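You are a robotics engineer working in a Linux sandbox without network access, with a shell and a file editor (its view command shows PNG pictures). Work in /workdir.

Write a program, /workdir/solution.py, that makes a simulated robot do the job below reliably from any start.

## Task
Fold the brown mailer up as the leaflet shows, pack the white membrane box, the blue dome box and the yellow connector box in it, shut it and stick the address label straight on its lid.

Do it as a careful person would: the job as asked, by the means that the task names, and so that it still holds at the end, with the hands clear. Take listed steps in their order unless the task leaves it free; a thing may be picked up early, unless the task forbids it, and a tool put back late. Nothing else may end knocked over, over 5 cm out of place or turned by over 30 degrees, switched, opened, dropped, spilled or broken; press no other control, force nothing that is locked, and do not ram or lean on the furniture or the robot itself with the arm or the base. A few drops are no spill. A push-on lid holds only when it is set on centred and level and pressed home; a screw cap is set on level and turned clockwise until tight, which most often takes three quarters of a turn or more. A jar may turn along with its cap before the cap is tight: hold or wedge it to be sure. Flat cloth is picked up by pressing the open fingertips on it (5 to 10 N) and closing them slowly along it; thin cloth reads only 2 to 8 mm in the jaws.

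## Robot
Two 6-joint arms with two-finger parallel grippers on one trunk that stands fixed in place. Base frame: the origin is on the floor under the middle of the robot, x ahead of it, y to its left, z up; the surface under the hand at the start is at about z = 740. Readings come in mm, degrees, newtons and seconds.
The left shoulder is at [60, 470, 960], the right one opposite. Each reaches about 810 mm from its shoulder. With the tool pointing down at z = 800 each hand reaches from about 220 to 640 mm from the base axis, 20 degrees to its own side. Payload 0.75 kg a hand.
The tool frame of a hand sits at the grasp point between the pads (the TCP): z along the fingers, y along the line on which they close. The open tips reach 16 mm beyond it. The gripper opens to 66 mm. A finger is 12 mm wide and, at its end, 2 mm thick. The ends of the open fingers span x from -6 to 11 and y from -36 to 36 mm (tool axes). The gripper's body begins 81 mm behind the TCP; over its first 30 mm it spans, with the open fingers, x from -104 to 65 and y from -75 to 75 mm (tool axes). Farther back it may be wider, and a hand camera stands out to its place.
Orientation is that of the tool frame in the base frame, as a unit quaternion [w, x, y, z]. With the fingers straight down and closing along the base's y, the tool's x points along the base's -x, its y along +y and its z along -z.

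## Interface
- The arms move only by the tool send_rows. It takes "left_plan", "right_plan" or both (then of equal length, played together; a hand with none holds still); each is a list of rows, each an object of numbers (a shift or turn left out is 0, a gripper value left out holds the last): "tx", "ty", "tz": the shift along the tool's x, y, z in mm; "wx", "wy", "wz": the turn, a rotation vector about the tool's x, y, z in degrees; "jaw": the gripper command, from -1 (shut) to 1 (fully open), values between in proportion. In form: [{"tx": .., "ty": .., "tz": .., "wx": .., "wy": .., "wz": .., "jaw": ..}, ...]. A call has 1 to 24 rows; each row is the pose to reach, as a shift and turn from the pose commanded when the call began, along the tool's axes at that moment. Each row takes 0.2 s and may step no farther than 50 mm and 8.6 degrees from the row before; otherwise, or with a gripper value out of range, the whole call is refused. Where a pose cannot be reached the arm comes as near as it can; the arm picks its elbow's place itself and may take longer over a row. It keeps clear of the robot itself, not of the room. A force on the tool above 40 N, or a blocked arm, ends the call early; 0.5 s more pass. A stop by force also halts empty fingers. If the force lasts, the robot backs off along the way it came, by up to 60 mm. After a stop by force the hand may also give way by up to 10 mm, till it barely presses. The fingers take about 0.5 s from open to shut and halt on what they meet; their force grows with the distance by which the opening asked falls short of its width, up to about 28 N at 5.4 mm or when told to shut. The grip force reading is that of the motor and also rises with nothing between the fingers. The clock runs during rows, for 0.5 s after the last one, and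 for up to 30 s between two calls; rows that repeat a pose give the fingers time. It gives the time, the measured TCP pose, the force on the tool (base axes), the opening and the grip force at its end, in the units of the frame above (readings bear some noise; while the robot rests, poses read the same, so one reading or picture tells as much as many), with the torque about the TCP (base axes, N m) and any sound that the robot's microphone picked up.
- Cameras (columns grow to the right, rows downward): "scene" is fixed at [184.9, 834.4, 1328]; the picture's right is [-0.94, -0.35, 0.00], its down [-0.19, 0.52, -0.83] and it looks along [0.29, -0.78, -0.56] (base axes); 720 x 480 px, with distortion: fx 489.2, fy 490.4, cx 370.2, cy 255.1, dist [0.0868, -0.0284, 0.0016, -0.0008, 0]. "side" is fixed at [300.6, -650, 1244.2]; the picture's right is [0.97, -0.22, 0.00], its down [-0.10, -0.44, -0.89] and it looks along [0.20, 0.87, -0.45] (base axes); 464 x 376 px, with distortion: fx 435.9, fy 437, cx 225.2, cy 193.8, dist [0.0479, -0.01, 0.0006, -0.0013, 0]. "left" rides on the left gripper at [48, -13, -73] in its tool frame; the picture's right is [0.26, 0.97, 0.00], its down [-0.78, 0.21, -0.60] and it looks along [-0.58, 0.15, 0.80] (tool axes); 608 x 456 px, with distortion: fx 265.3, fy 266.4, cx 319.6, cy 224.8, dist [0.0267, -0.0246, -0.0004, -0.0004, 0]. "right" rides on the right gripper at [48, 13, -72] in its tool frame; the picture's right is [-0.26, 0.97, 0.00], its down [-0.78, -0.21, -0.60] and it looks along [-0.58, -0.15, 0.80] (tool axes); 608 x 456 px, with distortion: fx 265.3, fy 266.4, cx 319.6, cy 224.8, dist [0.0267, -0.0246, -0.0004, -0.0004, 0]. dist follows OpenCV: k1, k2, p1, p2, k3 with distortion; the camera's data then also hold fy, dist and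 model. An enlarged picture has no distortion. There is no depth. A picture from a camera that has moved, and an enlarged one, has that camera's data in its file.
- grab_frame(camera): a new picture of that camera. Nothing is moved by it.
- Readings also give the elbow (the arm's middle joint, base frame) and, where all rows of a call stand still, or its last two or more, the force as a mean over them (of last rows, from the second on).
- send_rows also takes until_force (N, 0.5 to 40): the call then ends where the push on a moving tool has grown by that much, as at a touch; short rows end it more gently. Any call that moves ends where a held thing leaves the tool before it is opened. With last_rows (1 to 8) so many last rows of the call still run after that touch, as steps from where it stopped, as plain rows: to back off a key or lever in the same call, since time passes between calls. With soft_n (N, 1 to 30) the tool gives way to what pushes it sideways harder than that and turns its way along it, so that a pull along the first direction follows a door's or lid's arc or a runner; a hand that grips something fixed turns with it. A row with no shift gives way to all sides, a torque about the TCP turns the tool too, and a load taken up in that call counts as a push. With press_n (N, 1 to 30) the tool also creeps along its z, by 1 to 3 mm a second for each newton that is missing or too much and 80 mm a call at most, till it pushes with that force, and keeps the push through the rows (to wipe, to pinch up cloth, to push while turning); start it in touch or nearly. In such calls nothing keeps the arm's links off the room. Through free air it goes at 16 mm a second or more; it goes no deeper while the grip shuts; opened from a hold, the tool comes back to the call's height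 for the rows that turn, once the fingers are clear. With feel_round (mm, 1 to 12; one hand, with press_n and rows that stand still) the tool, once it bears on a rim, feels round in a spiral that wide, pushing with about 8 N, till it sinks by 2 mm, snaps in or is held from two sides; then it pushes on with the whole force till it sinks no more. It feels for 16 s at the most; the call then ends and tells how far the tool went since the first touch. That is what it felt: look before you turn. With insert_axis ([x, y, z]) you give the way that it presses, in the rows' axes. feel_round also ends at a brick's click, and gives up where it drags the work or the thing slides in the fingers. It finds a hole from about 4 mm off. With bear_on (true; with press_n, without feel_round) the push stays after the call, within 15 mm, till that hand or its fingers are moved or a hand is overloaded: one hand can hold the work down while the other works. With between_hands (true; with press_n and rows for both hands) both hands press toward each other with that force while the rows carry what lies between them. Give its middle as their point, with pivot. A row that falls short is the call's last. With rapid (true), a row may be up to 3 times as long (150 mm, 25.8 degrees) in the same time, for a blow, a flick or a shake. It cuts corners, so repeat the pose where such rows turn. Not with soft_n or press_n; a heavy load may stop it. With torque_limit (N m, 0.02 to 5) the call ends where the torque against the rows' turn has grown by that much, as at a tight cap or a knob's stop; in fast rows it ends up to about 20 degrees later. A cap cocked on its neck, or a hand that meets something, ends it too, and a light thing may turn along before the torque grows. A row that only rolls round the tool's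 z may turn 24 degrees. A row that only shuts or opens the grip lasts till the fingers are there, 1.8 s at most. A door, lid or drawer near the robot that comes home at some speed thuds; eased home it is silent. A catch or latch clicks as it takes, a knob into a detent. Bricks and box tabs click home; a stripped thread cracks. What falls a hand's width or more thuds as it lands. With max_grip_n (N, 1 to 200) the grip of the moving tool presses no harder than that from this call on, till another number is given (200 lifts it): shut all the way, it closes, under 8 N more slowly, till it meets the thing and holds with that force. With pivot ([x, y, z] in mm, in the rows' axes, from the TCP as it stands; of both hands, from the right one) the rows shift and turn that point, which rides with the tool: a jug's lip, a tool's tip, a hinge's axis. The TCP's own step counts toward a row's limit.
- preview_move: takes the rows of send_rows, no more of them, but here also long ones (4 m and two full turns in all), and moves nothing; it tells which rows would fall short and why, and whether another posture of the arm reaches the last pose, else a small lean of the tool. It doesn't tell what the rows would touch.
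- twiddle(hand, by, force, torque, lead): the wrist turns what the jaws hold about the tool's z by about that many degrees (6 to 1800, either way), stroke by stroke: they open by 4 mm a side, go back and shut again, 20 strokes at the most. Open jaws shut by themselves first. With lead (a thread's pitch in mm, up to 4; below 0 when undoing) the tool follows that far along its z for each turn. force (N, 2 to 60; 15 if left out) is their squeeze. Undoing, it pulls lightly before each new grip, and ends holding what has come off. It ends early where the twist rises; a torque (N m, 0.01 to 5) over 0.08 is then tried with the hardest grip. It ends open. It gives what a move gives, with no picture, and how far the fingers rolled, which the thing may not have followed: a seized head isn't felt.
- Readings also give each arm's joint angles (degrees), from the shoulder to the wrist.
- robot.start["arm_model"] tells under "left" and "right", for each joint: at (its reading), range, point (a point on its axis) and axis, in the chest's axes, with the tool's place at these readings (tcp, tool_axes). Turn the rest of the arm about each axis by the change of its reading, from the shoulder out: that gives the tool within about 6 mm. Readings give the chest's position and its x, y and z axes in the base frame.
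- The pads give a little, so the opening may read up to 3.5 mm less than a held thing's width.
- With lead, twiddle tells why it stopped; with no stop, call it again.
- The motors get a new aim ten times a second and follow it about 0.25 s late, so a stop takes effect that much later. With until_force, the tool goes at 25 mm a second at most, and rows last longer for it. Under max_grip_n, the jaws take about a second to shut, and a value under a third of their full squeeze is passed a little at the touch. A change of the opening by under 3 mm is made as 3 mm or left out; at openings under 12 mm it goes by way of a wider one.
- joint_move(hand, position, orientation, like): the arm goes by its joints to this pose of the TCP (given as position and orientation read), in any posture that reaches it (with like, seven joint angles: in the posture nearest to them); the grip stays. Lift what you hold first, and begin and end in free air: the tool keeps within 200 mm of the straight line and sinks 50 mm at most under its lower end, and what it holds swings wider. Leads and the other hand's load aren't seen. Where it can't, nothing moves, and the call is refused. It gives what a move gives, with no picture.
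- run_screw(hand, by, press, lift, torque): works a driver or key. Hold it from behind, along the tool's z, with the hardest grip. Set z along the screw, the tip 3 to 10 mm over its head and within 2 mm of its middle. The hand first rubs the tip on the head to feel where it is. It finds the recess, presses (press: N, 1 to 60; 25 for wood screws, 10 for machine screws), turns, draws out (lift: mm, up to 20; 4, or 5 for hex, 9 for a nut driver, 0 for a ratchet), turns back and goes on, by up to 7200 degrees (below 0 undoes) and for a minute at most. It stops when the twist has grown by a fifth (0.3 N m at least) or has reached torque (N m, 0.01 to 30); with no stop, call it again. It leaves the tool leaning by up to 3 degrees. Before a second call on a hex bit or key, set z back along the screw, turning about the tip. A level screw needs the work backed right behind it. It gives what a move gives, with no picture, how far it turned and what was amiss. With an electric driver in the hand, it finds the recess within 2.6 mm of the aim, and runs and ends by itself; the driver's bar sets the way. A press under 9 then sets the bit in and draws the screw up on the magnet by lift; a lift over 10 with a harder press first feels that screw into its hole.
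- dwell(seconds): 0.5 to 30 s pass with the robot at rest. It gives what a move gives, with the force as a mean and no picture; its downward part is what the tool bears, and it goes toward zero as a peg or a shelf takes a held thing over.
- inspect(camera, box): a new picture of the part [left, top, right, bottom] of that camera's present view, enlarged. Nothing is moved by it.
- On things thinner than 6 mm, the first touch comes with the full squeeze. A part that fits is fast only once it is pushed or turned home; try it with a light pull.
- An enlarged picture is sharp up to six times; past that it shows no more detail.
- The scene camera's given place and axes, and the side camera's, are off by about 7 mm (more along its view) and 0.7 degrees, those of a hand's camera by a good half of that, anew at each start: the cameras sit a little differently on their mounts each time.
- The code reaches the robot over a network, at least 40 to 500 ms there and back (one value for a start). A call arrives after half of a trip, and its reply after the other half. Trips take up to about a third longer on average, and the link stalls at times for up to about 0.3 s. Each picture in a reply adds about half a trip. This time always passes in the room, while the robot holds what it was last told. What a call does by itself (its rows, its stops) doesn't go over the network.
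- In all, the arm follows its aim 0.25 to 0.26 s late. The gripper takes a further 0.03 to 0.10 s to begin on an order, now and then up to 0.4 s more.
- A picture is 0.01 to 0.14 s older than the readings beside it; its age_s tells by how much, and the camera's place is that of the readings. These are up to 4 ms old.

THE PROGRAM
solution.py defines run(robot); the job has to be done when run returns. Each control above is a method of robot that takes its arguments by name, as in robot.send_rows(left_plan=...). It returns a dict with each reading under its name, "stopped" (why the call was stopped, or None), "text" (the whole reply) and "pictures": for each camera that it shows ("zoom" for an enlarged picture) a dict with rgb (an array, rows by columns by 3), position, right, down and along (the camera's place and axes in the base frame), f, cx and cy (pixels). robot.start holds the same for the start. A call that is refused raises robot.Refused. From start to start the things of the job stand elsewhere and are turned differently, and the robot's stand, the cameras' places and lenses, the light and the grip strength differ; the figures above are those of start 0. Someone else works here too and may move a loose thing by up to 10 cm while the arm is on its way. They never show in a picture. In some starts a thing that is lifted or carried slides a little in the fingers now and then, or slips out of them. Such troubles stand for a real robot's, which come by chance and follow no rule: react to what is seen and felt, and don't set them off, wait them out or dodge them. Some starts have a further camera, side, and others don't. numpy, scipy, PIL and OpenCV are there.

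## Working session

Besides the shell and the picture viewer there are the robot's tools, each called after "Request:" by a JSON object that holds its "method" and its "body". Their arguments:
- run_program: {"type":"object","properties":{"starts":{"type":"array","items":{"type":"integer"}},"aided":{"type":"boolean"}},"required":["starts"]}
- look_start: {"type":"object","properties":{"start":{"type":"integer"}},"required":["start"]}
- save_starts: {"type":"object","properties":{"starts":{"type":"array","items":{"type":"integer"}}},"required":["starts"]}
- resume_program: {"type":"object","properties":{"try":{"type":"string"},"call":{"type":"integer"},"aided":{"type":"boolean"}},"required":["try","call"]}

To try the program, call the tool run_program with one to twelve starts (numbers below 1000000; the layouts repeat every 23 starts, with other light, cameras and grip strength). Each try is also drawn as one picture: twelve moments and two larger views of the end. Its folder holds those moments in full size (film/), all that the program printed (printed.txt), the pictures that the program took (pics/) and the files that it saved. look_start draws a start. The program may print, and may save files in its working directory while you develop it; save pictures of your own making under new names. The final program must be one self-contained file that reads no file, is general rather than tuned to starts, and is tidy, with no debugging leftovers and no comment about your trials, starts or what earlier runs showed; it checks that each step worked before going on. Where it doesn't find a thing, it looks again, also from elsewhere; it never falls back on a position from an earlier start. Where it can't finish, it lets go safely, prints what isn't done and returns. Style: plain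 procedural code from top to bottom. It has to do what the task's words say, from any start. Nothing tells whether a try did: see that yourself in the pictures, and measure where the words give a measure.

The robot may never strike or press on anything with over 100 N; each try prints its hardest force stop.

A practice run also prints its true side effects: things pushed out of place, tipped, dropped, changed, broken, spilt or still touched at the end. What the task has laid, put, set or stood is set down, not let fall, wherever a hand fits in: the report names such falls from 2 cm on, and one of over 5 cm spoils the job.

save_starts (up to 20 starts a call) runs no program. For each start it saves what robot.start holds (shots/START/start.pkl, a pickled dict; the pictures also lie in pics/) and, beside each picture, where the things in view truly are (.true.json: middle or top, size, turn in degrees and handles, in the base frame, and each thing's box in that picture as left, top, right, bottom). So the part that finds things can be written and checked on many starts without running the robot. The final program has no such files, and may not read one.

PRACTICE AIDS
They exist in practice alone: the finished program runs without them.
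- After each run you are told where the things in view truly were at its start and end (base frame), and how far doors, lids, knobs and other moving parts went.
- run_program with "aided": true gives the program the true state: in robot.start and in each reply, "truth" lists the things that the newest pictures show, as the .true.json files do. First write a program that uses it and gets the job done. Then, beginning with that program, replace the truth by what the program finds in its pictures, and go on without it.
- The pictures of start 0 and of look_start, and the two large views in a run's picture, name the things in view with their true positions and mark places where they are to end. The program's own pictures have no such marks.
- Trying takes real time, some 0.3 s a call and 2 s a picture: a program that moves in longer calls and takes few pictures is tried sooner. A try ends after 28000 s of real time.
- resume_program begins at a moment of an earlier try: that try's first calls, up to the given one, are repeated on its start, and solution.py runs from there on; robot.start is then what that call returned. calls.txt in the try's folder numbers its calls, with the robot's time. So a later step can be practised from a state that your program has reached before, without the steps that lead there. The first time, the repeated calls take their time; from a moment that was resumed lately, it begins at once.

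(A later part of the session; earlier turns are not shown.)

View /workdir/tmp/a.png

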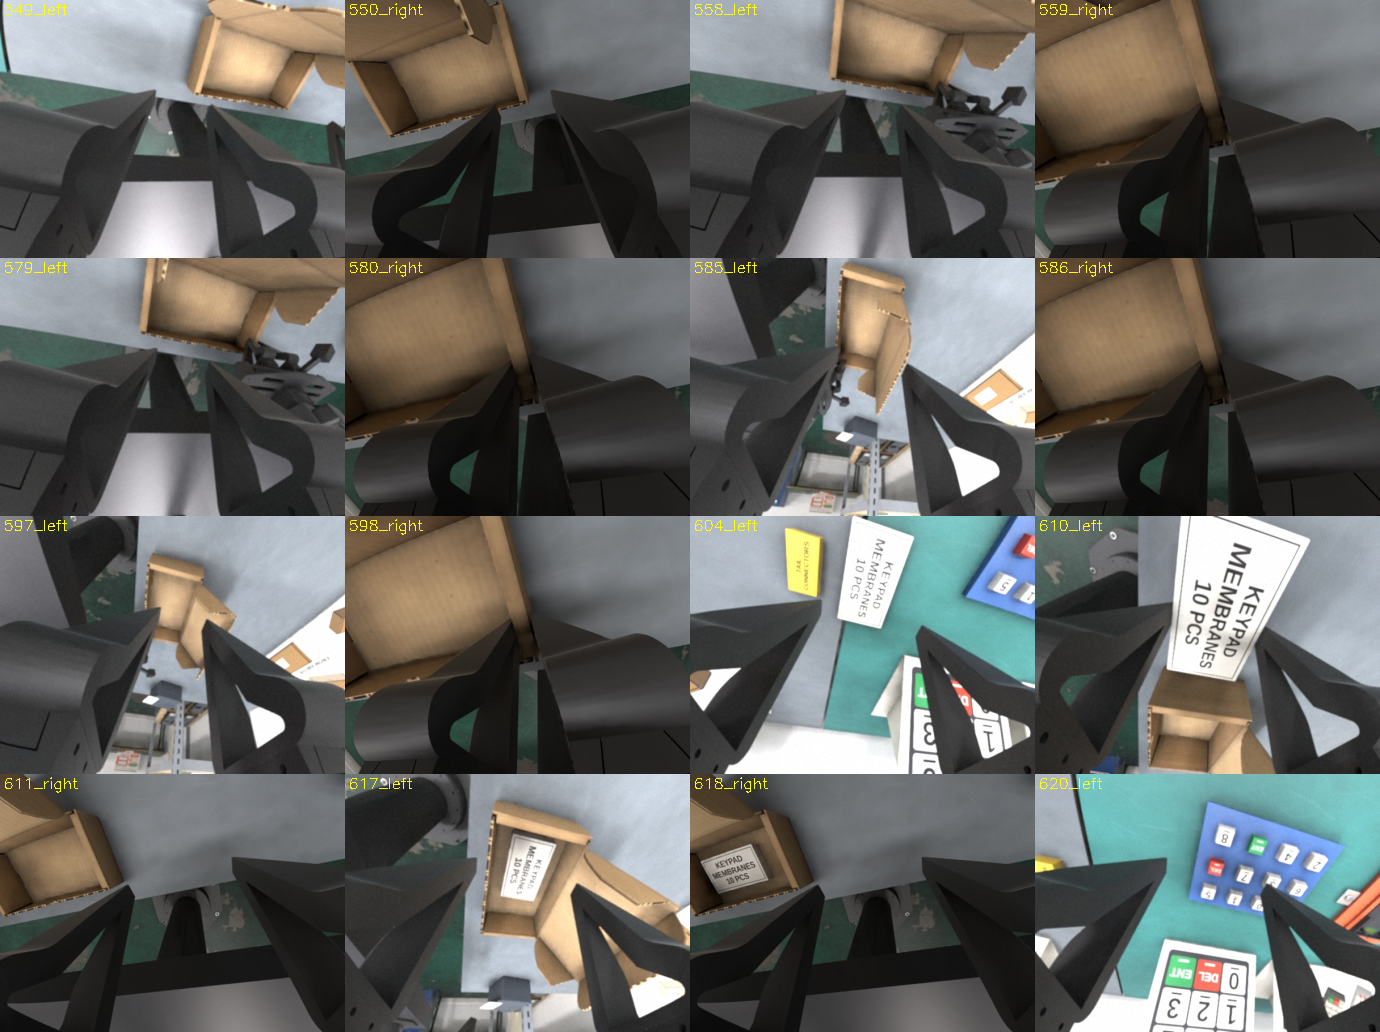

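```bash
cd /workdir; cat src/2_sight.py
```

```text
# ---------------------------------------------------------------- the things

def mirrored(outline):
    return [(-x, y) for x, y in outline[::-1]]


def mailer_panels():
    """Each panel's parent, a point on its crease, the crease's axis and its outline in the flat blank."""
    middle = {
        'base': (None, 0, [(93.2, -48.5), (93.2, 48.5)]),
        'front': ('base', -48.5, [(2, -86.5), (8, -90), (11, -97.5), (89.8, -97.5), (89.8, -48.5)]),
        'back': ('base', 48.5, [(89.8, 48.5), (89.8, 97.5)]),
        'lid': ('back', 97.5, [(82, 97.5), (82, 191)]),
        'tuck': ('lid', 191, [(77, 191), (77, 211), (76, 217), (72, 225), (64, 231), (57, 232.6)])}
    sides = {
        'front ear': ('front', 89.8, [(89.8, -95.5), (108.5, -94.5), (133.5, -79.5), (133.5, -55.5),
                                      (130, -51), (89.8, -51)]),
        'back ear': ('back', 89.8, [(89.8, 51), (130, 51), (133.5, 55.5), (133.5, 78.5), (108.5, 94), (89.8, 95)]),
        'wing': ('lid', 82, [(82, 100), (88, 101), (94, 104), (103, 112), (113, 126), (121, 139.5),
                             (121, 169.5), (82, 183.5)]),
        'outer': ('base', 93.2, [(93.2, -49.7), (142.2, -49.7), (142.2, 49.7), (93.2, 49.7)]),
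        'top': ('outer', 142.2, [(142.2, -45.7), (149, -45.7), (149, 45.7), (142.2, 45.7)]),
        'inner': ('top', 149, [(149, -45.7), (195, -42.7), (195, -10), (198, -8), (198, 8), (195, 10),
                               (195, 42.7), (149, 45.7)])}
    panels = {name: (parent, (0, y, 1.5), (np.sign(y), 0), half + mirrored(half))
              for name, (parent, y, half) in middle.items()}
    for (name, (parent, x, outline)), h in itertools.product(sides.items(), HANDS):
        panels[f'{h} {name}'] = (parent if parent in middle else f'{h} {parent}', (SIDE[h] * x, 0, 1.5),
                                 (0, -SIDE[h]), outline if h == RIGHT else mirrored(outline))
    return panels


def shape(panels, thickness, colour, gap):
    """A model: its panels, and points along their rims with the way out and the panel's number."""
    rim = []
    for number, (_, _, _, outline) in enumerate(panels.values()):
        for a, b in zip(np.array(outline, float), np.roll(outline, -1, 0)):
            n = max(round(norm(b - a) / gap), 1)
            dx, dy = unit(b - a)
            rim += [(*(a + (b - a) * (k + .5) / n), 0, dy, -dx, 0, number) for k in range(n)]
    rim = np.array(rim)
    return dict(panels=panels, thickness=thickness, colour=colour,
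                rim=rim[:, :3], out=rim[:, 3:6], part=rim[:, 6].astype(int))


def block(length, width, height, colour):
    half = [(length / 2, -width / 2), (length / 2, width / 2)]
    return dict(shape({'base': (None, None, None, half + mirrored(half))}, height, colour, 2.5),
                length=length, width=width)


MAILER, LABEL = 'mailer', 'label'
BLUE, YELLOW, WHITE = BOXES = ('blue box', 'yellow box', 'white box')
SHAPES = {MAILER: shape(mailer_panels(), 3, 'brown', 5), LABEL: block(76, 44, .3, 'white'),
          BLUE: block(62, 36, 16, 'blue'), YELLOW: block(56, 30, 16, 'yellow'), WHITE: block(100, 56, 16, 'white')}


def frames(angles, name=MAILER):
    """The frame of each panel with the creases folded by these angles."""
    found = {}
    for panel, (parent, point, axis, _) in SHAPES[name]['panels'].items():
        found[panel] = np.eye(4)
        if parent:
            R = rot(*np.multiply(axis, angles.get(panel, 0)))
            found[panel] = found[parent] @ pose(point - R @ point, R)
    return found


# ---------------------------------------------------------------- sight

def corners(*sides):
    return np.array(list(itertools.product(*sides)), float)


FINGER = np.r_[corners((-4, 13), (-3, 5), (20,)), corners((-22, 31), (-1, 30), (-45, -72))]
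GRIPPER = [corners((-30, 30), (-80, 80), (-72, -100)), corners((-120, -35), (-28, 28), (-90, -140)),
           corners((-42, 35), (-35, 35), (-96, -235))]
PLAY = .7  # pixels by which the play in the joints shifts a view
CELL = 4  # of the map of the table
MAP = np.stack(np.meshgrid(np.arange(120, 780, CELL), np.arange(-520, 600, CELL)), -1).astype(float)


def eye(view):
    """The pose of the camera that took a view."""
    h = view['hand']
    return forward(h, view['joints'] + S['offset'][h]) @ S['camera'][h] @ nudged(S['mount'][h])


def nudged(x):
    return pose(x[:3], rot(*x[3:6]))


def pixels(view, points):
    """Where points, given in the camera's frame, show in a view."""
    depth = np.maximum(points[..., 2:], 1)
    return np.clip(points[..., :2] / depth * view['focus'] + view['centre'], -9999, 9999)


def sample(image, at, outside=0):
    at = at.astype(np.float32)
    return cv2.remap(image, at[..., 0], at[..., 1], cv2.INTER_LINEAR, borderValue=outside).reshape(at.shape[:-1])


def cover(view, solids):
    """The pixels that convex solids cover, given by their corners in the camera's frame."""
    mask = np.zeros(view['log'].shape[:2], np.float32)
    for points in solids:
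        near = points[:, 2] < 8
        if near.all():
            continue
        a, b = points[near][:, None], points[~near][None]
        cuts = a + (b - a) * (8 - a[..., 2:]) / (b - a)[..., 2:]
        shown = pixels(view, np.r_[points[~near], cuts.reshape(-1, 3)])
        cv2.fillConvexPoly(mask, cv2.convexHull(np.int32(shown * 16)), 1, shift=4)
    return mask


def stated(shot):
    """The pose that a picture gives for its camera."""
    return pose(shot['position'], Rotation.from_matrix(np.c_[shot['right'], shot['down'], shot['along']]).as_matrix())


def snap(h):
    """A view from a hand's camera, with the pixels that the robot itself hides."""
    shot = S['robot'].grab_frame(camera=h)['pictures'][h]
    focus, centre = (shot['f'], shot.get('fy', shot['f'])), (shot['cx'], shot['cy'])
    K = np.array([[focus[0], 0, centre[0]], [0, focus[1], centre[1]], [0, 0, 1]])
    rgb = cv2.undistort(np.float32(shot['rgb']), K, np.array(shot.get('dist', np.zeros(5)), float))
    view = dict(hand=h, joints=inverse(h, stated(shot) @ inv(S['camera'][h]), joints(h)),
                focus=focus, centre=centre, log=np.log(cv2.GaussianBlur(rgb, (0, 0), .7) + 10))
    solids = []
    for g in HANDS:
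        upper, fore, tcp = (inv(eye(view)) @ T for T in links(g, joints(g) + S['offset'][g]))
        solids += [apply(tcp, (FINGER + (0, opening(g) / 2, 0)) * (1, s, 1)) for s in (-1, 1)]
        if g == LEFT and g in S['taken']:
            solids.append(apply(tcp, corners((-50, 58), (-opening(g) / 2, opening(g) / 2), (3, 22))))
        if g != h:
            solids += [apply(tcp, part) for part in GRIPPER + [corners((20, 72), (-28, 28), (-66, -100))]]
            solids += [apply(fore, corners((-40, 340), (-40, 40), (-30, 30))),
                       apply(upper, corners((-40, 90), (-45, 45), (-130, 330)))]
    view['hidden'] = cover(view, solids)
    view['hidden'][:4] = view['hidden'][-4:] = view['hidden'][:, :4] = view['hidden'][:, -4:] = 1
    return view


def tint(view, colour):
    """For each pixel, above 0 where it has the colour and about -1 on the bare table."""
    if colour not in view:
        r, g, b = np.moveaxis(view['log'] - S['grey'][view['hand']], -1, 0)
        warm, green, light = r - b, g - (r + b) / 2, (r + g + b) / 3
        if colour == 'brown':
            score = np.minimum(warm, .75) / .3 - 1 - 12 * np.maximum(green - .16, 0)
        elif colour == 'yellow':
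            score = np.minimum(green / .15, warm / .42) - 1
        elif colour == 'blue':
            score = np.minimum(b - g, g - r) / .11 - 1
        elif colour == 'white':
            score = light / .2 - 1 - 10 * np.maximum(np.hypot(warm - .1, 2 * green) - .2, 0)
            score = cv2.morphologyEx(score, cv2.MORPH_CLOSE, np.ones((5, 5)))  # closes the print
        else:
            grey = np.maximum(np.hypot(warm, 2 * green) / .18, abs(light) / .4)
            mat = np.maximum(np.hypot(warm + .42, 2 * green - .52) / .25, abs(light + .2) / .4)
            score = 1 - np.minimum(grey, mat)
        view[colour] = np.clip(score, -1.2, 1.5).astype(np.float32)
    return view[colour]


def chart(views, image_of, z):
    """A map of the level z: the mean of what the views show there, and 0 where none does."""
    total, count = 0, 0
    for view in views:
        at = pixels(view, apply(inv(eye(view)), np.dstack([MAP, np.full(MAP.shape[:2], z)])))
        seen = sample(view['hidden'], at, 1) == 0
        total, count = total + seen * sample(image_of(view), at), count + seen
    return np.float32(total / np.maximum(count, 1))


def balance(view):
    """Learn how the bare table looks in a camera: it is the bluest of the large areas that are nearly grey."""
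    shades = np.dstack([chart([view], lambda v: v['log'][..., k].copy(), TABLE) for k in range(3)])
    shades = shades[(abs(MAP - (450, 0)) < (160, 400)).all(-1)]
    shades = shades[(shades.min(1) > 3.9) & (np.ptp(shades, axis=1) < .42)]
    if len(shades) < 200:
        raise Trouble('the table is not in view')
    warm = shades[:, 0] - shades[:, 2]
    S['grey'][view['hand']] = np.median(shades[warm < np.percentile(warm, 20) + .12], 0)


def around(T, radius):
    return norm(MAP - T[:2, 3], axis=-1) < radius


def search(views, name, z, cells, yaws):
    """The pose, of those given, at which a thing's outline best matches the views, and how well (up to 1)."""
    model = SHAPES[name]
    image = chart(views, lambda view: np.clip(2 * tint(view, model['colour']), -1, 1), z + model['thickness'])
    outlines = [np.array(panel[3], float) for panel in model['panels'].values()]
    size = int(max(norm(o, axis=1).max() for o in outlines) / CELL) + 4
    best = (None, -99)
    for yaw in yaws:
        inside = np.zeros((2 * size + 1,) * 2, np.float32)
        for outline in outlines:
            cv2.fillPoly(inside, [np.int32((outline @ rot(z=yaw)[:2, :2].T / CELL + size) * 16)], 1, shift=4)
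        ring = cv2.dilate(inside, np.ones((5, 5))) - inside
        score = cv2.filter2D(image, -1, inside / inside.sum() - ring / ring.sum(), borderType=cv2.BORDER_CONSTANT)
        _, top, _, (i, j) = cv2.minMaxLoc(np.where(cells, score / 2, -9))
        if top > best[1]:
            best = (flat(*MAP[j, i], yaw, z), top)
    return best


def match(view, name, T, angles, leeway):
    """Pair the points of a thing's silhouette with the nearest edges of its colour in a view.

    Gives the points, their panels, the edges' pixels and normals, and how many points were in view.
    """
    model = SHAPES[name]
    placed = inv(eye(view)) @ T @ np.array(list(frames(angles, name).values()))
    mask = cover(view, [apply(F, [(x, y, z) for x, y in panel[3] for z in (0, model['thickness'])])
                        for F, panel in zip(placed, model['panels'].values())])
    F, points = placed[model['part']], model['rim'].copy()
    to_eye = inv(placed)[model['part'], :3, 3] - points
    points[:, 2] = model['thickness'] * ((to_eye[:, 2] > 0) != ((to_eye * model['out']).sum(1) > 0))
    there = np.einsum('nij,nj->ni', F[:, :3, :3], points) + F[:, :3, 3]
    at = pixels(view, there)
    along = pixels(view, there + np.einsum('nij,nj->ni', F[:, :3, :3], np.cross((0, 0, .1), model['out']))) - at
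    normal = along[:, ::-1] * (-1, 1) * np.sign(to_eye[:, 2:]) / (norm(along, axis=1, keepdims=True) + 1e-9)
    probes = at[:, None] + np.array([-3, 2, 4])[:, None] * normal[:, None]
    shown = (there[:, 2] > 20) & ~sample(view['hidden'], probes, 1).any(1) & (sample(mask, probes)[:, 1:] < .5).all(1)
    if name == WHITE:  # its sides are as grey as the table
        shown &= points[:, 2] > 0
    steps = np.arange(-leeway - 2, leeway + 2.1, .5)
    rays = at[:, None] + steps[:, None] * normal[:, None]
    shade = np.where(sample(view['hidden'], rays, 1) > 0, np.nan, sample(tint(view, model['colour']), rays))
    drop = np.nan_to_num((shade[:, :-6] - shade[:, 6:]) * (shade[:, :-6] > -.3) * (shade[:, 6:] < .3))
    steps = steps[3:-3]
    peak = (np.minimum(drop, 1.2) + .1 * drop - .5 * abs(steps) / leeway).argmax(1)
    drop *= abs(steps - steps[peak][:, None]) < 4
    weight = np.maximum(drop - .6 * drop.max(1, keepdims=True), 0)
    edge = at + normal * (weight @ steps / (weight.sum(1) + 1e-9))[:, None]
    good = shown & (drop.max(1) > .7)
    return points[good], model['part'][good], edge[good], normal[good], shown.sum()


def misses(view, pairs, placed, shift=0):
    """By how many pixels paired points miss their edges, with the panels in these frames."""
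    points, part, edge, normal, _ = pairs
    F = (inv(eye(view)) @ placed)[part]
    at = pixels(view, np.einsum('nij,nj->ni', F[:, :3, :3], points) + F[:, :3, 3])
    return ((at + shift - edge) * normal).sum(1) + S['bloom'][view['hand']]


def improve(miss_of, x, spread, scale):
    """A robust Gauss-Newton step on numbers that are expected within their spread of 0."""
    miss = miss_of(x)
    J = np.array([miss_of(x + d) - miss for d in np.diag(spread) / 1000]).T * 1000
    change = np.zeros(len(x))
    for _ in range(6):
        weight = 1 / (scale ** 2 + (miss + J @ change) ** 2)
        change = -inv(J.T * weight @ J + np.eye(len(x))) @ (J.T * weight @ miss + x / spread)
    return x + change * spread


def fit(views, name, T, angles, spread, loose, leeways=(24, 16, 10, 6, 4, 3)):
    """Refine a thing's pose, and the angles of its loose creases, from its silhouette in the views."""
    spread = np.r_[spread, list(loose.values()), [PLAY] * 2 * len(views)]
    x = np.zeros(len(spread))

    def state(x):
        return T @ nudged(x), {**angles, **{n: angles.get(n, 0) + d for n, d in zip(loose, x[6:])}}

    def miss_of(x):
        there, folded = state(x)
        placed = there @ np.array(list(frames(folded, name).values()))
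        shifts = x[6 + len(loose):].reshape(-1, 2)
        return np.concatenate([misses(view, p, placed, shift) for view, p, shift in zip(views, pairs, shifts)])

    for leeway in leeways:
        pairs = [match(view, name, *state(x), leeway) for view in views]
        x = improve(miss_of, x, spread, leeway / 4)
    hits = (abs(miss_of(x)) < 2).sum()
    share = hits / (sum(shown for *_, shown in pairs) + 1)
    return dict(pose=state(x)[0], angles=state(x)[1], pairs=pairs, hits=hits, share=share)


# ---------------------------------------------------------------- calibration

PIVOT = pose((0, 37, 0))  # the middle of the flat blank


def vantage(h, target, bearing, distance, height):
    """A pose within reach from which a hand's camera looks at a point, past the fingers."""
    inward = unit((SHOULDER[h] - target) * (1, 1, 0))
    bearing += heading(inward)
    level = pose(R=rot(z=bearing) @ rot(x=180))
    aim = (level @ S['camera'][h])[:3, :3] @ (0, -sin(12), cos(12))
    for pull in range(0, 500, 20):
        place = distance * toward(bearing) + pull * inward + (0, 0, height)
        axis = np.cross(aim, -unit(place))
        R = rot(*unit(axis) * np.degrees(np.arcsin(norm(axis)))) @ level[:3, :3]
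        T = pose(target + place - R @ S['camera'][h][:3, 3], R)
        if norm(reach(h, T)) < 560:
            break
    return T


def overhead(h, x=290, y=230, turn=0):
    return pose((x, max(-SIDE[h] * y, -310), 1050), rot(z=SIDE[h] * turn) @ rot(y=180))


def survey(attempt=0):
    """Views of the whole table, from other places at each attempt."""
    views = []
    for x, y, turn in ((410, 380, 0), (430, 160, 45), (280, 230, 0)):
        for h in sorted(HANDS, key=lambda h: SIDE[h] * S['goal'][h][1, 3]):
            swing(h, overhead(h, x - 10 * attempt, y + 40 * attempt, turn + 12 * attempt), jaw=66)
        views += [snap(h) for h in HANDS]
    return views


def blank_in(view):
    """The flat blank as a single view shows it, free in all six ways."""
    T, _ = search([view], MAILER, TABLE, around(S[MAILER], 70), heading(S[MAILER][:, 0]) + np.arange(-18, 19, 6))
    return fit([view], MAILER, T, {}, (30, 30, 15, 4, 4, 8), {}, (30, 24, 16, 10, 6, 4, 3, 3))


def finger_ends(view, inset=0):
    """Where the near corners of the open fingers' ends should show in a view."""
    h = view['hand']
    ends = corners((4.7 - inset,), (-33.3 - inset, 33.3 + inset), (-inset,))
    return pixels(view, apply(inv(S['camera'][h] @ nudged(S['mount'][h])), ends))


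def finger_pixels(views):
    """Where those corners show in a hand's views: the fingers are all that is dark in every one."""
    found = []
    light = np.exp(np.percentile([view['log'][..., 1] for view in views], 70, axis=0)).astype(np.float32)
    for end, root in zip(finger_ends(views[0]), finger_ends(views[0], 4)):
        patch = end + np.stack(np.meshgrid(*[np.arange(-26, 26, .25)] * 2), -1)
        shade = sample(light, patch)
        dark = patch[shade < np.mean(np.percentile(shade, (3, 70)))]
        found.append(dark[np.argmax(dark @ (end - root))])
    return np.array(found)


def adjust(views):
    """Find the offsets of the joints and the cameras with which all views of the blank agree; tell whether they do."""
    def miss_of(x):
        for h, part in zip(HANDS, (x[:13], x[13:26])):
            S['offset'][h], S['mount'][h], S['bloom'][h] = np.split(part, (6, 12))
        S[MAILER] = start @ flat(*x[26:], 0)
        placed = np.array([S[MAILER]] * len(SHAPES[MAILER]['panels']))
        return np.concatenate([misses(view, pairs, placed) for view, pairs in seen] +
                              [np.repeat(finger_ends(view) - ends, 40) for view, ends in fingers])

    fingers = [(own[0], finger_pixels(own)) for h in HANDS for own in [[v for v in views if v['hand'] == h]]]
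    seen = [(view, found['pairs'][0]) for view, found in zip(views, map(blank_in, views))
            if found['share'] > .7 and found['hits'] > 40]
    if min(sum(view['hand'] == h for view, _ in seen) for h in HANDS) < 5:
        return False
    spread = np.r_[[1, .6, .6, 2, 2, 3, 3, 3, 5, .4, .4, .4, 1] * 2, 40, 40, 8]
    start, x = S[MAILER], np.zeros(len(spread))
    for scale in (30, 10, 3, 2, 2):
        x = improve(miss_of, x, spread, scale)
    return np.mean(abs(miss_of(x)) < 3) > .9


def calibrate():
    """Find the blank and look at it from all sides with both hands."""
    for attempt in range(4):
        views = survey(attempt)
        for view in views[-2:]:
            balance(view)
        S[MAILER], score = search(views, MAILER, TABLE, True, range(0, 360, 6))
        if score < .3:
            continue
        for h in HANDS:
            for place in ((0, 200, 330), (70, 140, 205), (130, 20, 280), (0, 0, 230),
                          (-130, 20, 280), (-70, 140, 205), (0, 220, 200)):
                swing(h, vantage(h, (S[MAILER] @ PIVOT)[:3, 3], *place))
                views.append(snap(h))
            swing(h, overhead(h))
        if adjust(views):
            return views
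    raise Trouble('the views of the mailer do not agree')


# ---------------------------------------------------------------- keeping track

def level(T, z):
    return flat(*T[:2, 3], heading(T[:, 0]), z)


def locate(name, views, z, near=None):
    """Find a box or the label at a level; tell whether it is there."""
    cells = MAP[..., 1] < -60 if name == LABEL else ~around(S[LABEL], 100)
    T, score = search(views, name, z, cells if near is None else around(near, 130), range(-180, 0, 4))
    found = fit(views, name, T, {}, (10, 10, .5, .3, .3, 8), {}, (10, 6, 4, 3))
    if score < .4 or found['share'] < .4 or found['hits'] < 20:
        return False
    S[name] = level(found['pose'], z)
    return True


def find(name, z):
    if not any(locate(name, survey(attempt), z) for attempt in range(3)):
        raise Trouble(f'the {name} is nowhere to be seen')


def track(views, guesses):
    """Update the mailer's pose and creases from the views; each guess names creases that may stand otherwise."""
    def attempt(T, guess, leeways=(24, 16, 10, 6, 4, 3)):
        found = fit(views, MAILER, T, {**S['angles'], **guess}, (20, 20, .5, .3, .3, 6), loose, leeways)
        return dict(found, score=found['share'] * (found['hits'] > 30) - .02 * bool(guess))

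    def best(attempts):
        return max(attempts, key=lambda found: found['score'])

    loose = {name: 25 if any(name in guess for guess in guesses) else 5 for name in S['angles']}
    found = best(attempt(S[MAILER], guess) for guess in ({}, *guesses))
    if found['score'] < .65:
        shifts = corners((-70, 0, 70), (-70, 0, 70), (-12, 12))
        moved = best(attempt(S[MAILER] @ flat(*shift, 0), {}, (50, 40, 30, 20, 10, 5)) for shift in shifts)
        found = best(attempt(level(moved['pose'], TABLE), guess) for guess in ({}, *guesses))
    if found['score'] < .65:
        return False
    S[MAILER], S['angles'] = level(found['pose'], TABLE), found['angles']
    return True


def look(*guesses):
    """See where the mailer lies and how far its creases are folded; give the views."""
    views = [snap(h) for h in HANDS]
    if not track(views, guesses):
        raise Trouble('the mailer is not where it should be')
    return views


def look_afresh():
    """Find the mailer from high above, however its creases may stand."""
    guesses = [{name: angle} for name in S['angles'] for angle in (0, 45, 90)]
    for bearing in (0, 25, -25):
        for h in HANDS:
            swing(h, vantage(h, S[MAILER][:3, 3], SIDE[h] * (25 + bearing), 250, 380), jaw=66)
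        views = [snap(h) for h in HANDS]
        if track(views, guesses) and track(views, guesses):
            return
    raise Trouble('the mailer is nowhere to be seen')
```

```bash
cd /workdir; grep -n "^def " src/3_job.py; grep -n "def lay_label" -B75 -A75 src/3_job.py; ls; ls tries 2>/dev/null | tail -5; cat dev/pics.py; cat dev/offline.py
```

```text
7:def at(h, p, body, jaw, aside=0):
12:def on(h, panel, angles, p, body, jaw=Z, aside=0):
17:def spot(panel, angles, p):
21:def force(x, y, z):
25:def stay(h, rows=2, **how):
29:def rise(h, height, **how):
33:def bear(h, T, newtons, jaw=0):
40:def lift_off(h):
45:def leaning(p):
52:def slide(start, end, newtons):
61:def pinch(h, what):
72:def from_shoulder(p):
76:def handy(p, margin=0):
82:def grasp(T):
87:def holds(name):
91:def approach(name):
105:def clearance(name):
110:def footprint(name):
118:def distance_from(mask):
122:def fetch(name):
132:def pick(name):
151:def in_the_way(name):
156:def park(name):
173:def take_stock():
183:def watch():
188:def clear_table():
207:def astride(edge, inset, height, tilt, width, lean=0):
216:def middle_of(T):
220:def draw(goal):
235:def prise(name, least=28):
271:def seize(name, edge, lean=0):
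291:def release(name):
298:def lay_ready():
320:def raise_edges():
333:def back_wall():
384:def front_hold(h, height, tilt=-8):
388:def let_go(h):
395:def peer(h):
399:def front_wall():
412:def change_hands():
429:def steady_for(h):
440:def fold_ear(h, wall):
475:def fold_ears(h):
492:def side(h, outer=0, top=0, inner=0):
497:def crease_side(h):
540:def right_walls():
556:def lock_side(h):
596:def clamp(h, y=-28):
609:def unclamp(h):
616:def bring(h, x, y, yaw=-90):
624:def left_side():
631:def right_side():
640:def beside(h):
644:def stand_by():
648:def fold_wing(h):
686:def right_wing():
693:def left_wing():
700:def fold_tuck():
728:def place_of(name):
733:def carry_in(name, x, y, z):
751:def shove(name, x, z):
772:def outside(name):
776:def pack(name, x, y, z):
792:def tuck_in():
826:def on_lid(angle, tilt=0, width=36):
831:def check_lid():
838:def shut():
855:def nip(slope, skew):
860:def reach_for_label():
877:def take_label():
894:def grip_seen(grip):
905:def lay_label():
931:def press_label():
967:def begin(robot):
977:def stand_clear():
995:def carry_out(do, arguments):
1008:def run(robot):
830-
831-def check_lid():
832-    swing(LEFT, at(LEFT, (220, 0, 90), (.4, 0, 1), -Y), jaw=66)
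833-    look({'lid': 55}, {'lid': 75})
834-    if S['angles']['lid'] < 82:
835-        raise Trouble('the lid springs open')
836-
837-
838-def shut():
839-    if S['angles']['lid'] < 10:
840-        tuck_in()
841-    elif S['angles']['lid'] > 64:
842-        swing(LEFT, up(on_lid(70), 60), on_lid(70), jaw=36)
843-    else:
844-        raise Trouble('the tuck flap has missed the front wall')
845-    move(LEFT, on_lid(82), on_lid(91), speed=30, turn=30)
846-    stay(LEFT, 3, push=-18 * Z)
847-    S['angles'].update(lid=90, tuck=90)
848-    wait(3)
849-    lift_off(LEFT)
850-    check_lid()
851-
852-
853-# ---------------------------------------------------------------- the label
854-
855-def nip(slope, skew):
856-    """The right hand's pose on the free corner of a label."""
857-    return pose((29.5 - slope / 10, -13.5, .3), rot(y=-slope)) @ tool(RIGHT, np.zeros(3), toward(skew), Z)
858-
859-
860-def reach_for_label():
861-    """Bring the right hand over the label at a slant that its wrist allows; give the way to peel it, and the slant."""
862-    slants = [(24, -15), (34, -15), (45, -15), (56, -15), (56, 8), (60, 20)]  # ever farther from the robot's trunk
863-    if S[LABEL][0, 3] > 380 and heading(S[LABEL][:, 0]) > -108:
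864-        slants = [(48, -30), (56, -15)] + slants  # clear of the shelf beside the table
865-    swing(RIGHT, overhead(RIGHT), jaw=28, grip=200)
866-    for slope, skew in slants:
867-        start = 20 * toward(1.6 * skew)
868-        way = [S[LABEL] @ pose(p) @ nip(slope, skew)
869-               for p in (start + 70 * Z, start + slope / 4 * Z, (0, 0, 0), (-3, -4, 22), (-10, -10, 55))]
870-        if all(abs(q[3]) < 160 and q[4] > 12 for q in [inverse(RIGHT, T) for T in way]):
871-            swing(RIGHT, up(way[0], 20))
872-            if possible(RIGHT, [pose((-6, 0, -5)) @ T for T in way]):
873-                return way, slope, skew
874-    raise Trouble('the label is out of reach')
875-
876-
877-def take_label():
878-    """Peel the label off its feeder, and give the hand's pose in the label's frame."""
879-    swing(RIGHT, overhead(RIGHT), jaw=66)
880-    swing(RIGHT, vantage(RIGHT, S[LABEL][:3, 3], 0, 60, 190))
881-    if not locate(LABEL, [snap(RIGHT)], FEEDER, S[LABEL]):
882-        find(LABEL, FEEDER)
883-    (above, before, there, lifted, free), slope, skew = reach_for_label()
884-    move(RIGHT, above, before)
885-    move(RIGHT, there, speed=40)
886-    step(RIGHT, [up(there, z) for z in (1, 2, slope / 7, slope / 4)], jaw=0)  # its bend has to clear the feeder
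887-    S['taken'][RIGHT] = S['goal'][RIGHT]
888-    move(RIGHT, lifted, speed=20)
889-    move(RIGHT, free, speed=30)
890-    rise(RIGHT, 40)
891-    return pose(-2.5 * X) @ nip(0, skew)
892-
893-
894-def grip_seen(grip):
895-    """The right hand's pose in the label's frame, as the left camera shows it."""
896-    view = snap(LEFT)
897-    fits = [fit([view], LABEL, tip(RIGHT) @ inv(grip) @ pose(shift), {}, (8, 8, 2, 4, 6, 15), {}, (30, 20, 12, 6, 4, 3))
898-            for shift in corners((0, -14, 14), (0, -12, 12), (0,))]
899-    found = max(fits, key=lambda found: min(found['share'], .9))
900-    if found['share'] < .6:
901-        raise Trouble('the label is not in the hand')
902-    return inv(found['pose']) @ tip(RIGHT)
903-
904-
905:def lay_label():
906-    """Set the label's far end on the lid, lower the rest, and hold it down while the right hand lets go."""
907-    def holder(slope, z=0):
908-        return S[MAILER] @ pose((22 - 38, 0, 51 + z), rot(y=-slope)) @ pose((38, 0, 0)) @ grip
909-
910-    if not outside(LABEL):
911-        return
912-    grip, slope = take_label(), 24
913-    swing(RIGHT, holder(slope, 85))
914-    swing(LEFT, at(LEFT, (90, 0, 150), (.45, 0, 1), -X), jaw=66)
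915-    look()
916-    move(RIGHT, holder(slope, 24))
917-    for z in (14, 8):
918-        grip = grip_seen(grip)
919-        slope = np.clip(26 + np.degrees(grip[2, 2]), 10, 36)
920-        move(RIGHT, holder(slope, z), speed=40, turn=30)
921-    move(RIGHT, *[pose(holder(k)[:3, 3], holder(slope)[:3, :3]) for k in np.linspace(slope, 5, 4)], speed=20)
922-    bear(LEFT, at(LEFT, (0, 0, 52), (.4, 0, 1), -X), 14)
923-    S.update({LABEL: S[MAILER] @ pose((22, 0, 51))}, holder=LEFT, taken={})
924-    T, away = up(S['goal'][RIGHT], 4), S['goal'][RIGHT][:3, 2] * (-1, -1, 0)
925-    move(RIGHT, T, jaw=12, speed=10)
926-    move(RIGHT, pose(40 * away + 3 * Z) @ T, speed=20)
927-    move(RIGHT, pose(100 * away + 50 * Z) @ T)
928-    lift_off(LEFT)
929-
930-
931-def press_label():
932-    """Press the label's corners down, and see that it lies straight and the lid is still shut."""
933-    for y in (12, -12):
934-        bear(LEFT, at(LEFT, (-22, y, 52), Z, -X), 13, 52)
935-        lift_off(LEFT)
936-    check_lid()
937-    if not (locate(LABEL, [snap(LEFT)], TABLE + 51, S[MAILER]) and (abs(place_of(LABEL)) < (44, 24)).all()):
938-        raise Trouble('the label is not on the lid')
939-    if abs(wrap(heading(S[LABEL][:, 0]) - heading(S[MAILER][:, 0]), 180)) > 5:
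940-        raise Trouble('the label is askew')
941-
942-
943-# ---------------------------------------------------------------- the job
944-
945-STEPS = [('find the things', take_stock),
946-         ('make room', clear_table),
947-         ('lay the blank ready', lay_ready),
948-         ('raise its edges', raise_edges),
949-         ('fold the back wall up', back_wall),
950-         ('fold the front wall up and the right ears in', fold_ears, RIGHT),
951-         ('crease the right side', crease_side, RIGHT),
952-         ('fold the left ears in', fold_ears, LEFT),
953-         ('crease the left side', crease_side, LEFT),
954-         ('lock the left side', left_side),
955-         ('lock the right side', right_side),
956-         ('fold the right wing', right_wing),
957-         ('fold the left wing', left_wing),
958-         ('fold the tuck flap', fold_tuck),
959-         ('pack the white box', pack, WHITE, -18, 0, 3),
960-         ('pack the blue box', pack, BLUE, 11, 7, 19),
961-         ('pack the yellow box', pack, YELLOW, -41, 6, 19),
962-         ('shut the lid', shut),
963-         ('lay the label on the lid', lay_label),
964-         ('press it on', press_label)]
965-
966-
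967-def begin(robot):
968-    S.clear()
969-    S.update(robot=robot, reply=robot.start, adrift=set(HANDS), command={}, grey={}, angles={},
970-             holder=None, taken={}, clicks=0)
971-    for key, size in (('offset', 6), ('mount', 6), ('bloom', 1), ('way', 6), ('push', 3)):
972-        S[key] = {h: np.zeros(size) for h in HANDS}
973-    S['goal'] = {h: tip(h) for h in HANDS}
974-    S['camera'] = {h: inv(tip(h)) @ stated(robot.start['pictures'][h]) for h in HANDS}
975-
976-
977-def stand_clear():
978-    """Put back what is carried, let go of the mailer and lift both hands away."""
979-    for h in sorted(HANDS, key=lambda h: h == S['holder']):
980-        with suppress(Trouble):
__pycache__
dev
main.py
pics
runs
shots
solution.py
src
start0
tmp
import sys,glob,cv2,numpy as np
d=sys.argv[1]; w=int(sys.argv[2]); ims=[]
for n in sys.argv[3:]:
    f=sorted(glob.glob(f'/workdir/runs/{d}/pics/{int(n):03d}_*.png'))[0]; i=cv2.imread(f); i=cv2.resize(i,(w,w*3//4),interpolation=cv2.INTER_AREA)
    cv2.putText(i,f.split('/')[-1][:-4],(3,14),0,.5,(0,255,255),1); ims.append(i)
c=1380//w; ims+=[ims[0]*0]*(-len(ims)%c)
cv2.imwrite('/workdir/tmp/a.png',np.vstack([np.hstack(ims[i:i+c]) for i in range(0,len(ims),c)]))
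"views from the pictures of an unaided run"
import glob,json
from harness import *
H['out']=sys.stdout
class Pics:
    Refused=OSError
    def __init__(s,d):
        s.d='/workdir/runs/'+d; s.start=pickle.load(open('/workdir/shots/%s/start.pkl'%d.split('start')[1],'rb'))
        s.F=[f for f in sorted(glob.glob(s.d+'/pics/*.png')) if '/000_' not in f]; begin(s); S['reply']=dict(s.start)
    def place(s,f):
        h=f[:-4].split('_')[-1]; shot=json.load(open(f[:-3]+'json')); T=stated(shot)@inv(S['camera'][h]); C=T@inv(TIP)
        x,y,z,w=Rotation.from_matrix(C[:3,:3]).as_quat(); S['reply'].update({h+'_position':C[:3,3],h+'_orientation':(w,x,y,z),h+'_joint angles':np.insert(inverse(h,T),2,0)}); return h,shot
    def view(s,i):
        if isinstance(i,str): i=[k for k,f in enumerate(s.F) if '/'+i in f.split('pics')[1]][0]
        h,shot=s.place(s.F[i]); s.shot={**shot,'rgb':cv2.imread(s.F[i])[:,:,::-1]}; return snap(h)
    def grab_frame(s,camera): return {'pictures':{camera:s.shot}}
def calibrated(d):
    P=Pics(d); P.place(P.F[1]); V=[]
    for i in range(20):
        if i<6 and i%2==0: P.place(P.F[i+1])
        if i==13: P.place(P.F[4])
        V.append(P.view(i))
    for v in V[4:6]: balance(v)
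    S[MAILER],_=search(V[:6],MAILER,TABLE,True,range(0,360,6)); ok=adjust(V); P.V=V; return P
```

```bash
cd /workdir; sed -n 60,205p src/3_job.py; sed -n 725,792p src/3_job.py; sed -n 975,1030p src/3_job.py; ls runs/126_start106/pics/*.png | head -70 | xargs -n1 basename | tr '\n' ' '; ls runs/126_start114/pics/*.png | tail -14 | xargs -n1 basename | tr '\n' ' '; ls runs/126_start115/pics/*.png | tail -40 | xargs -n1 basename | tr '\n' ' '; ls shots | tr '\n' ' '; nproc
```

```text
def pinch(h, what):
    stay(h, 3, jaw=0, grip=200)
    if opening(h) < 1:
        raise Trouble(f'the {h} hand missed the {what}')


# ---------------------------------------------------------------- clearing the table

ROOM = flat(382, 175, 0)  # the middle of the room in which the blank is turned


def from_shoulder(p):
    return norm(p[..., :2] - SHOULDER[LEFT][:2], axis=-1)


def handy(p, margin=0):
    """Whether a box at p is within the left hand's reach, with room for a finger between it and the mailer."""
    from_mailer = norm(p[..., :2] - S[MAILER][:2, 3], axis=-1)
    return (from_shoulder(p) < 572 - margin) & (p[..., 0] > 275 + margin) & (from_mailer > 150 + margin)


def grasp(T):
    """The left hand's pose on a box."""
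    return pose(T[:3, 3] + 6 * Z, rot(z=wrap(heading(T[:, 0]) + 45, 180) - 45) @ rot(y=180))


def holds(name):
    return abs(opening(LEFT) - SHAPES[name]['width']) < 5


def approach(name):
    """Bring the left hand over a box and see it from there."""
    for _ in range(4):
        before = S[name]
        p = before[:3, 3]
        swing(LEFT, up(grasp(before), 85) if handy(p) else vantage(LEFT, p, 0, 60 * (p[0] > 350), 260), jaw=66)
        if not locate(name, [snap(LEFT)], TABLE, before):
            rise(LEFT, 150)
            find(name, TABLE)
        elif norm((S[name] - before)[:, 3]) < 15:
            return
    raise Trouble(f'the {name} does not stay in its place')


def clearance(name):
    """For each cell of the map, how far it is from all but this box and the bare table."""
    return distance_from(~S['bare'] + sum(footprint(other) for other in (MAILER, *BOXES) if other != name))


def footprint(name):
    mask = np.zeros(MAP.shape[:2], np.uint8)
    for F, panel in zip(frames(S['angles'], name).values(), SHAPES[name]['panels'].values()):
        outline = apply(S[name] @ F, [(x, y, 0) for x, y in panel[3]])[:, :2]
        cv2.fillPoly(mask, [np.int32((outline - MAP[0, 0]) / CELL * 16)], 1, shift=4)
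    return mask


def distance_from(mask):
    return CELL * cv2.distanceTransform(np.uint8(mask == 0), cv2.DIST_L2, 5)


def fetch(name):
    """Slide a box to where it is handy, by the shortest free way."""
    start = S[name][:3, 3] + 16 * Z
    gap = clearance(name) - SHAPES[name]['length'] / 2 - 5
    ends = MAP[handy(MAP, 25) & ~handy(MAP, 50)]
    ways = start[:2] + np.linspace(.2, 1, 9)[:, None] * (ends - start[:2])[:, None]
    cost = norm(ends - start[:2], axis=1) + 10 * np.maximum(5 - sample(gap, (ways - MAP[0, 0]) / CELL, -99), 0).mean(1)
    slide(start, np.r_[ends[cost.argmin()], start[2]], 8)


def pick(name):
    for _ in range(5):
        approach(name)
        if not handy(S[name][:, 3]):
            fetch(name)
            S[name] = flat(*S['goal'][LEFT][:2, 3], heading(S[name][:, 0]))
            continue
        T, width = grasp(S[name]), SHAPES[name]['width']
        swing(LEFT, up(T, 60), up(T, 25), jaw=width + 16, grip=15)
        move(LEFT, T, speed=50)
        stay(LEFT, 5, jaw=width - 12)
        if holds(name):
            S['taken'][LEFT] = T
            return
        stay(LEFT, jaw=width + 16)
        rise(LEFT, 85)
    raise Trouble(f'the {name} cannot be picked up')


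def in_the_way(name):
    p = S[name][:3, 3]
    return footprint(name)[around(ROOM, 228)].any() or p[1] < ROOM[1, 3] + 100 or not handy(p, 7)


def park(name):
    """Put a box down at the side, within reach and clear of the folding."""
    pick(name)
    size = np.ones((SHAPES[name]['width'] // CELL, SHAPES[name]['length'] // CELL))
    gap = cv2.erode(np.minimum(clearance(name), distance_from(around(ROOM, 220))), size)
    cost = norm(MAP - (590, 400), axis=-1) + 50 * np.maximum(24 - gap, 0)
    cells = handy(MAP, 25) & (MAP[..., 1] < 490)
    place = flat(*MAP[cells][cost[cells].argmin()], 0)
    move(LEFT, up(S['goal'][LEFT], 28), up(grasp(place), 28), up(grasp(place), 8), up(grasp(place), .5), speed=150)
    arrived = holds(name)
    S['taken'].clear()
    stay(LEFT, jaw=SHAPES[name]['width'] + 16)
    rise(LEFT, 85, jaw=66)
    if not (arrived and locate(name, [snap(LEFT)], TABLE, place)):
        find(name, TABLE)


def take_stock():
    """Find the things, and the bare table between them."""
    views = calibrate()
    for name, z in ((LABEL, FEEDER), *((name, TABLE) for name in BOXES)):
        if not locate(name, views, z):
            find(name, z)
    bare = cv2.medianBlur(chart(views, lambda view: tint(view, 'bare'), TABLE), 5) > -.2
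    S['bare'] = bare | (distance_from(sum(footprint(name) for name in (MAILER, *BOXES))) < 24)


def watch():
    """Have the right hand's camera overlook the room."""
    swing(RIGHT, vantage(RIGHT, apply(ROOM, (25, 75, 0)), 20, 480, 330), jaw=66)


def clear_table():
    swing(RIGHT, overhead(RIGHT, 330, 310))
    for _ in range(8):
        names = list(filter(in_the_way, BOXES))
        if not names:
            return
        park(min(names, key=lambda name: from_shoulder(S[name][:, 3])))
    raise Trouble('the boxes are still in the way')


# ---------------------------------------------------------------- the flat blank

FEEDER = TABLE + 75
STATION = flat(345, 195, -90)
# A point on each edge panel's crease, the heading in which the panel lies from there, and its width.
EDGES = {'left inner': (-149, 20, 180, 46), 'right inner': (149, -20, 0, 46),
         'front': (-30, -48.5, -90, 49), 'tuck': (-25, 191, 90, 41.6)}

    raise Trouble('the tuck flap does not stay folded')


def place_of(name):
    """Where a thing lies in the mailer's frame, seen from above."""
    return (inv(S[MAILER]) @ S[name])[:2, 3]


def carry_in(name, x, y, z):
    """Pick a box up and set it down at its place in the mailer."""
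    def hand(x, y, z):
        return at(LEFT, (-x, y, z), Z, -Y if name == WHITE else X)

    pick(name)
    rise(LEFT, 28)
    swing(LEFT, hand(-190, -10, 36))
    look()
    if holds(name):
        move(LEFT, hand(-180, -8, 80), hand(x, -8, 80), hand(x, y, 68), speed=150)
    if holds(name):
        move(LEFT, hand(x, y, max(z + 6.5, 14)), speed=50)  # the fingers fit no lower between the walls
        stay(LEFT, 3, jaw=SHAPES[name]['width'] + 7)
        move(LEFT, hand(x, y, 68), hand(x, -10, 85), speed=120)
    S['taken'].clear()


def shove(name, x, z):
    """Push a box that has fallen short off the left wall and on to its place; the right hand backs the mailer."""
    def hand(x, z):
        return at(LEFT, (-x, -8, z), (max(x / 230, -.35), -.22, 1), X)

    def backing(x, z):
        return at(RIGHT, (x, -8, z), (.7, 0, 1), Y)

    end = x - SHAPES[name]['length' if name == WHITE else 'width'] / 2 - 3
    swing(LEFT, hand(-160, 130))
    swing(RIGHT, backing(170, 150), backing(115, 40), backing(99, 24), jaw=0)
    move(LEFT, hand(-160, 56), jaw=0)
    move(LEFT, hand(-70, 56), hand(-81, 56), hand(-81, z + 9), speed=50)
    move(LEFT, hand(-67, z + 9), speed=20)
    if tip(LEFT)[2, 3] < TABLE + z + 13:  # the finger is behind the box, not on it
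        move(LEFT, hand(end, z + 9), speed=50)
    rise(LEFT, 80 - z)
    swing(RIGHT, backing(170, 150))
    stand_by()


def outside(name):
    return (abs(place_of(name)) > (100, 55)).any()


def pack(name, x, y, z):
    on_table = outside(name)
    for leeway in (11, 14, 17, 20, 22, 22):  # a box that has tumbled in may lie a little beside its place
        if on_table:
            carry_in(name, x, y, z)
        else:
            shove(name, x, z)
        swing(LEFT, at(LEFT, (80, -20, 120), (.1, -.1, 1), -Y), jaw=66)
        view = look()[0]
        view['log'] += .18  # the walls shade the inside
        if locate(name, [view], TABLE + z, S[MAILER]) and (abs(place_of(name) - (x, y)) < (leeway, 24)).all():
            return
        on_table = locate(name, survey(), TABLE) and outside(name)
    raise Trouble(f'the {name} does not get into the mailer')


def tuck_in():


def stand_clear():
    """Put back what is carried, let go of the mailer and lift both hands away."""
    for h in sorted(HANDS, key=lambda h: h == S['holder']):
        with suppress(Trouble):
            if h in S['taken']:
                rise(h, max(S['taken'][h][2, 3] + 90 - S['goal'][h][2, 3], 0))
                swing(h, up(S['taken'][h], 90))
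                move(h, S['taken'][h], speed=60)
        with suppress(Trouble):
            stay(h, 1, push=SLACK)
            move(h, back(S['goal'][h], 5), jaw=opening(h) + 20, speed=10, grip=200)
            move(h, back(S['goal'][h], 50), speed=100)
            rise(h, max(TABLE + 230 - S['goal'][h][2, 3], 0))
        with suppress(Trouble):
            swing(h, overhead(h, 330, 330), jaw=66)
    S.update(holder=None, taken={})


def carry_out(do, arguments):
    """Do a step, starting it afresh after trouble; give the trouble that remains, if any."""
    for attempt in range(3):
        try:
            if attempt and do is not take_stock:
                look_afresh()
            return do(*arguments)
        except (Trouble, S['robot'].Refused) as error:
            trouble = error
            stand_clear()
    return trouble


def run(robot):
    begin(robot)
    for number, (_, do, *arguments) in enumerate(STEPS):
        trouble = carry_out(do, arguments)
        if trouble:
            print(f'Gave up: {trouble}. Not done:', ', '.join(what for what, *_ in STEPS[number:]))
            return
    stand_clear()000_left.png 000_right.png 000_scene.png 000_side.png 005_left.png 006_right.png 010_left.png 011_right.png 014_left.png 015_right.png 018_left.png 020_left.png 022_left.png 025_left.png 027_left.png 029_left.png 032_left.png 035_right.png 037_right.png 040_right.png 042_right.png 044_right.png 047_right.png 049_right.png 054_left.png 062_left.png 067_left.png 068_right.png 072_left.png 073_right.png 076_left.png 077_right.png 080_left.png 088_left.png 090_left.png 099_left.png 101_left.png 102_right.png 112_left.png 113_right.png 122_left.png 123_right.png 127_left.png 128_right.png 141_left.png 142_right.png 155_left.png 156_right.png 166_left.png 167_right.png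 169_left.png 170_right.png 183_left.png 184_right.png 197_left.png 198_right.png 210_left.png 211_right.png 213_left.png 214_right.png 227_left.png 228_right.png 240_left.png 241_right.png 251_left.png 252_right.png 254_left.png 255_right.png 267_left.png 268_right.png 718_left.png 741_left.png 742_right.png 743_left.png 756_left.png 757_right.png 770_left.png 771_right.png 772_left.png 785_left.png 786_right.png 799_left.png 800_right.png 801_left.png 663_right.png 665_left.png 671_left.png 672_right.png 678_left.png 679_right.png 682_left.png 683_right.png 690_left.png 691_right.png 714_left.png 715_right.png 718_right.png 731_left.png 732_right.png 734_left.png 750_left.png 751_right.png 754_right.png 767_left.png 768_right.png 770_left.png 786_left.png 787_right.png 790_right.png 793_left.png 794_right.png 798_left.png 799_right.png 802_left.png 803_right.png 806_left.png 807_right.png 810_left.png 811_right.png 814_left.png 815_right.png 833_left.png 834_right.png 836_left.png 0 1 10 1000 1001 1002 1003 1004 1005 1006 1007 1008 1009 1010 1011 1012 1013 1014 1015 1016 1017 1018 1019 1020 1021 1022 1023 1024 1025 1026 1027 1028 1029 1030 1031 1032 1033 1034 1035 1036 1037 1038 1039 11 12 13 14 15 16 17 18 19 2 20 21 22 23 24 25 26 27 28 29 3 30 31 32 33 34 35 36 37 38 39 4 5 6 69 7 72 8 9 92 2
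```

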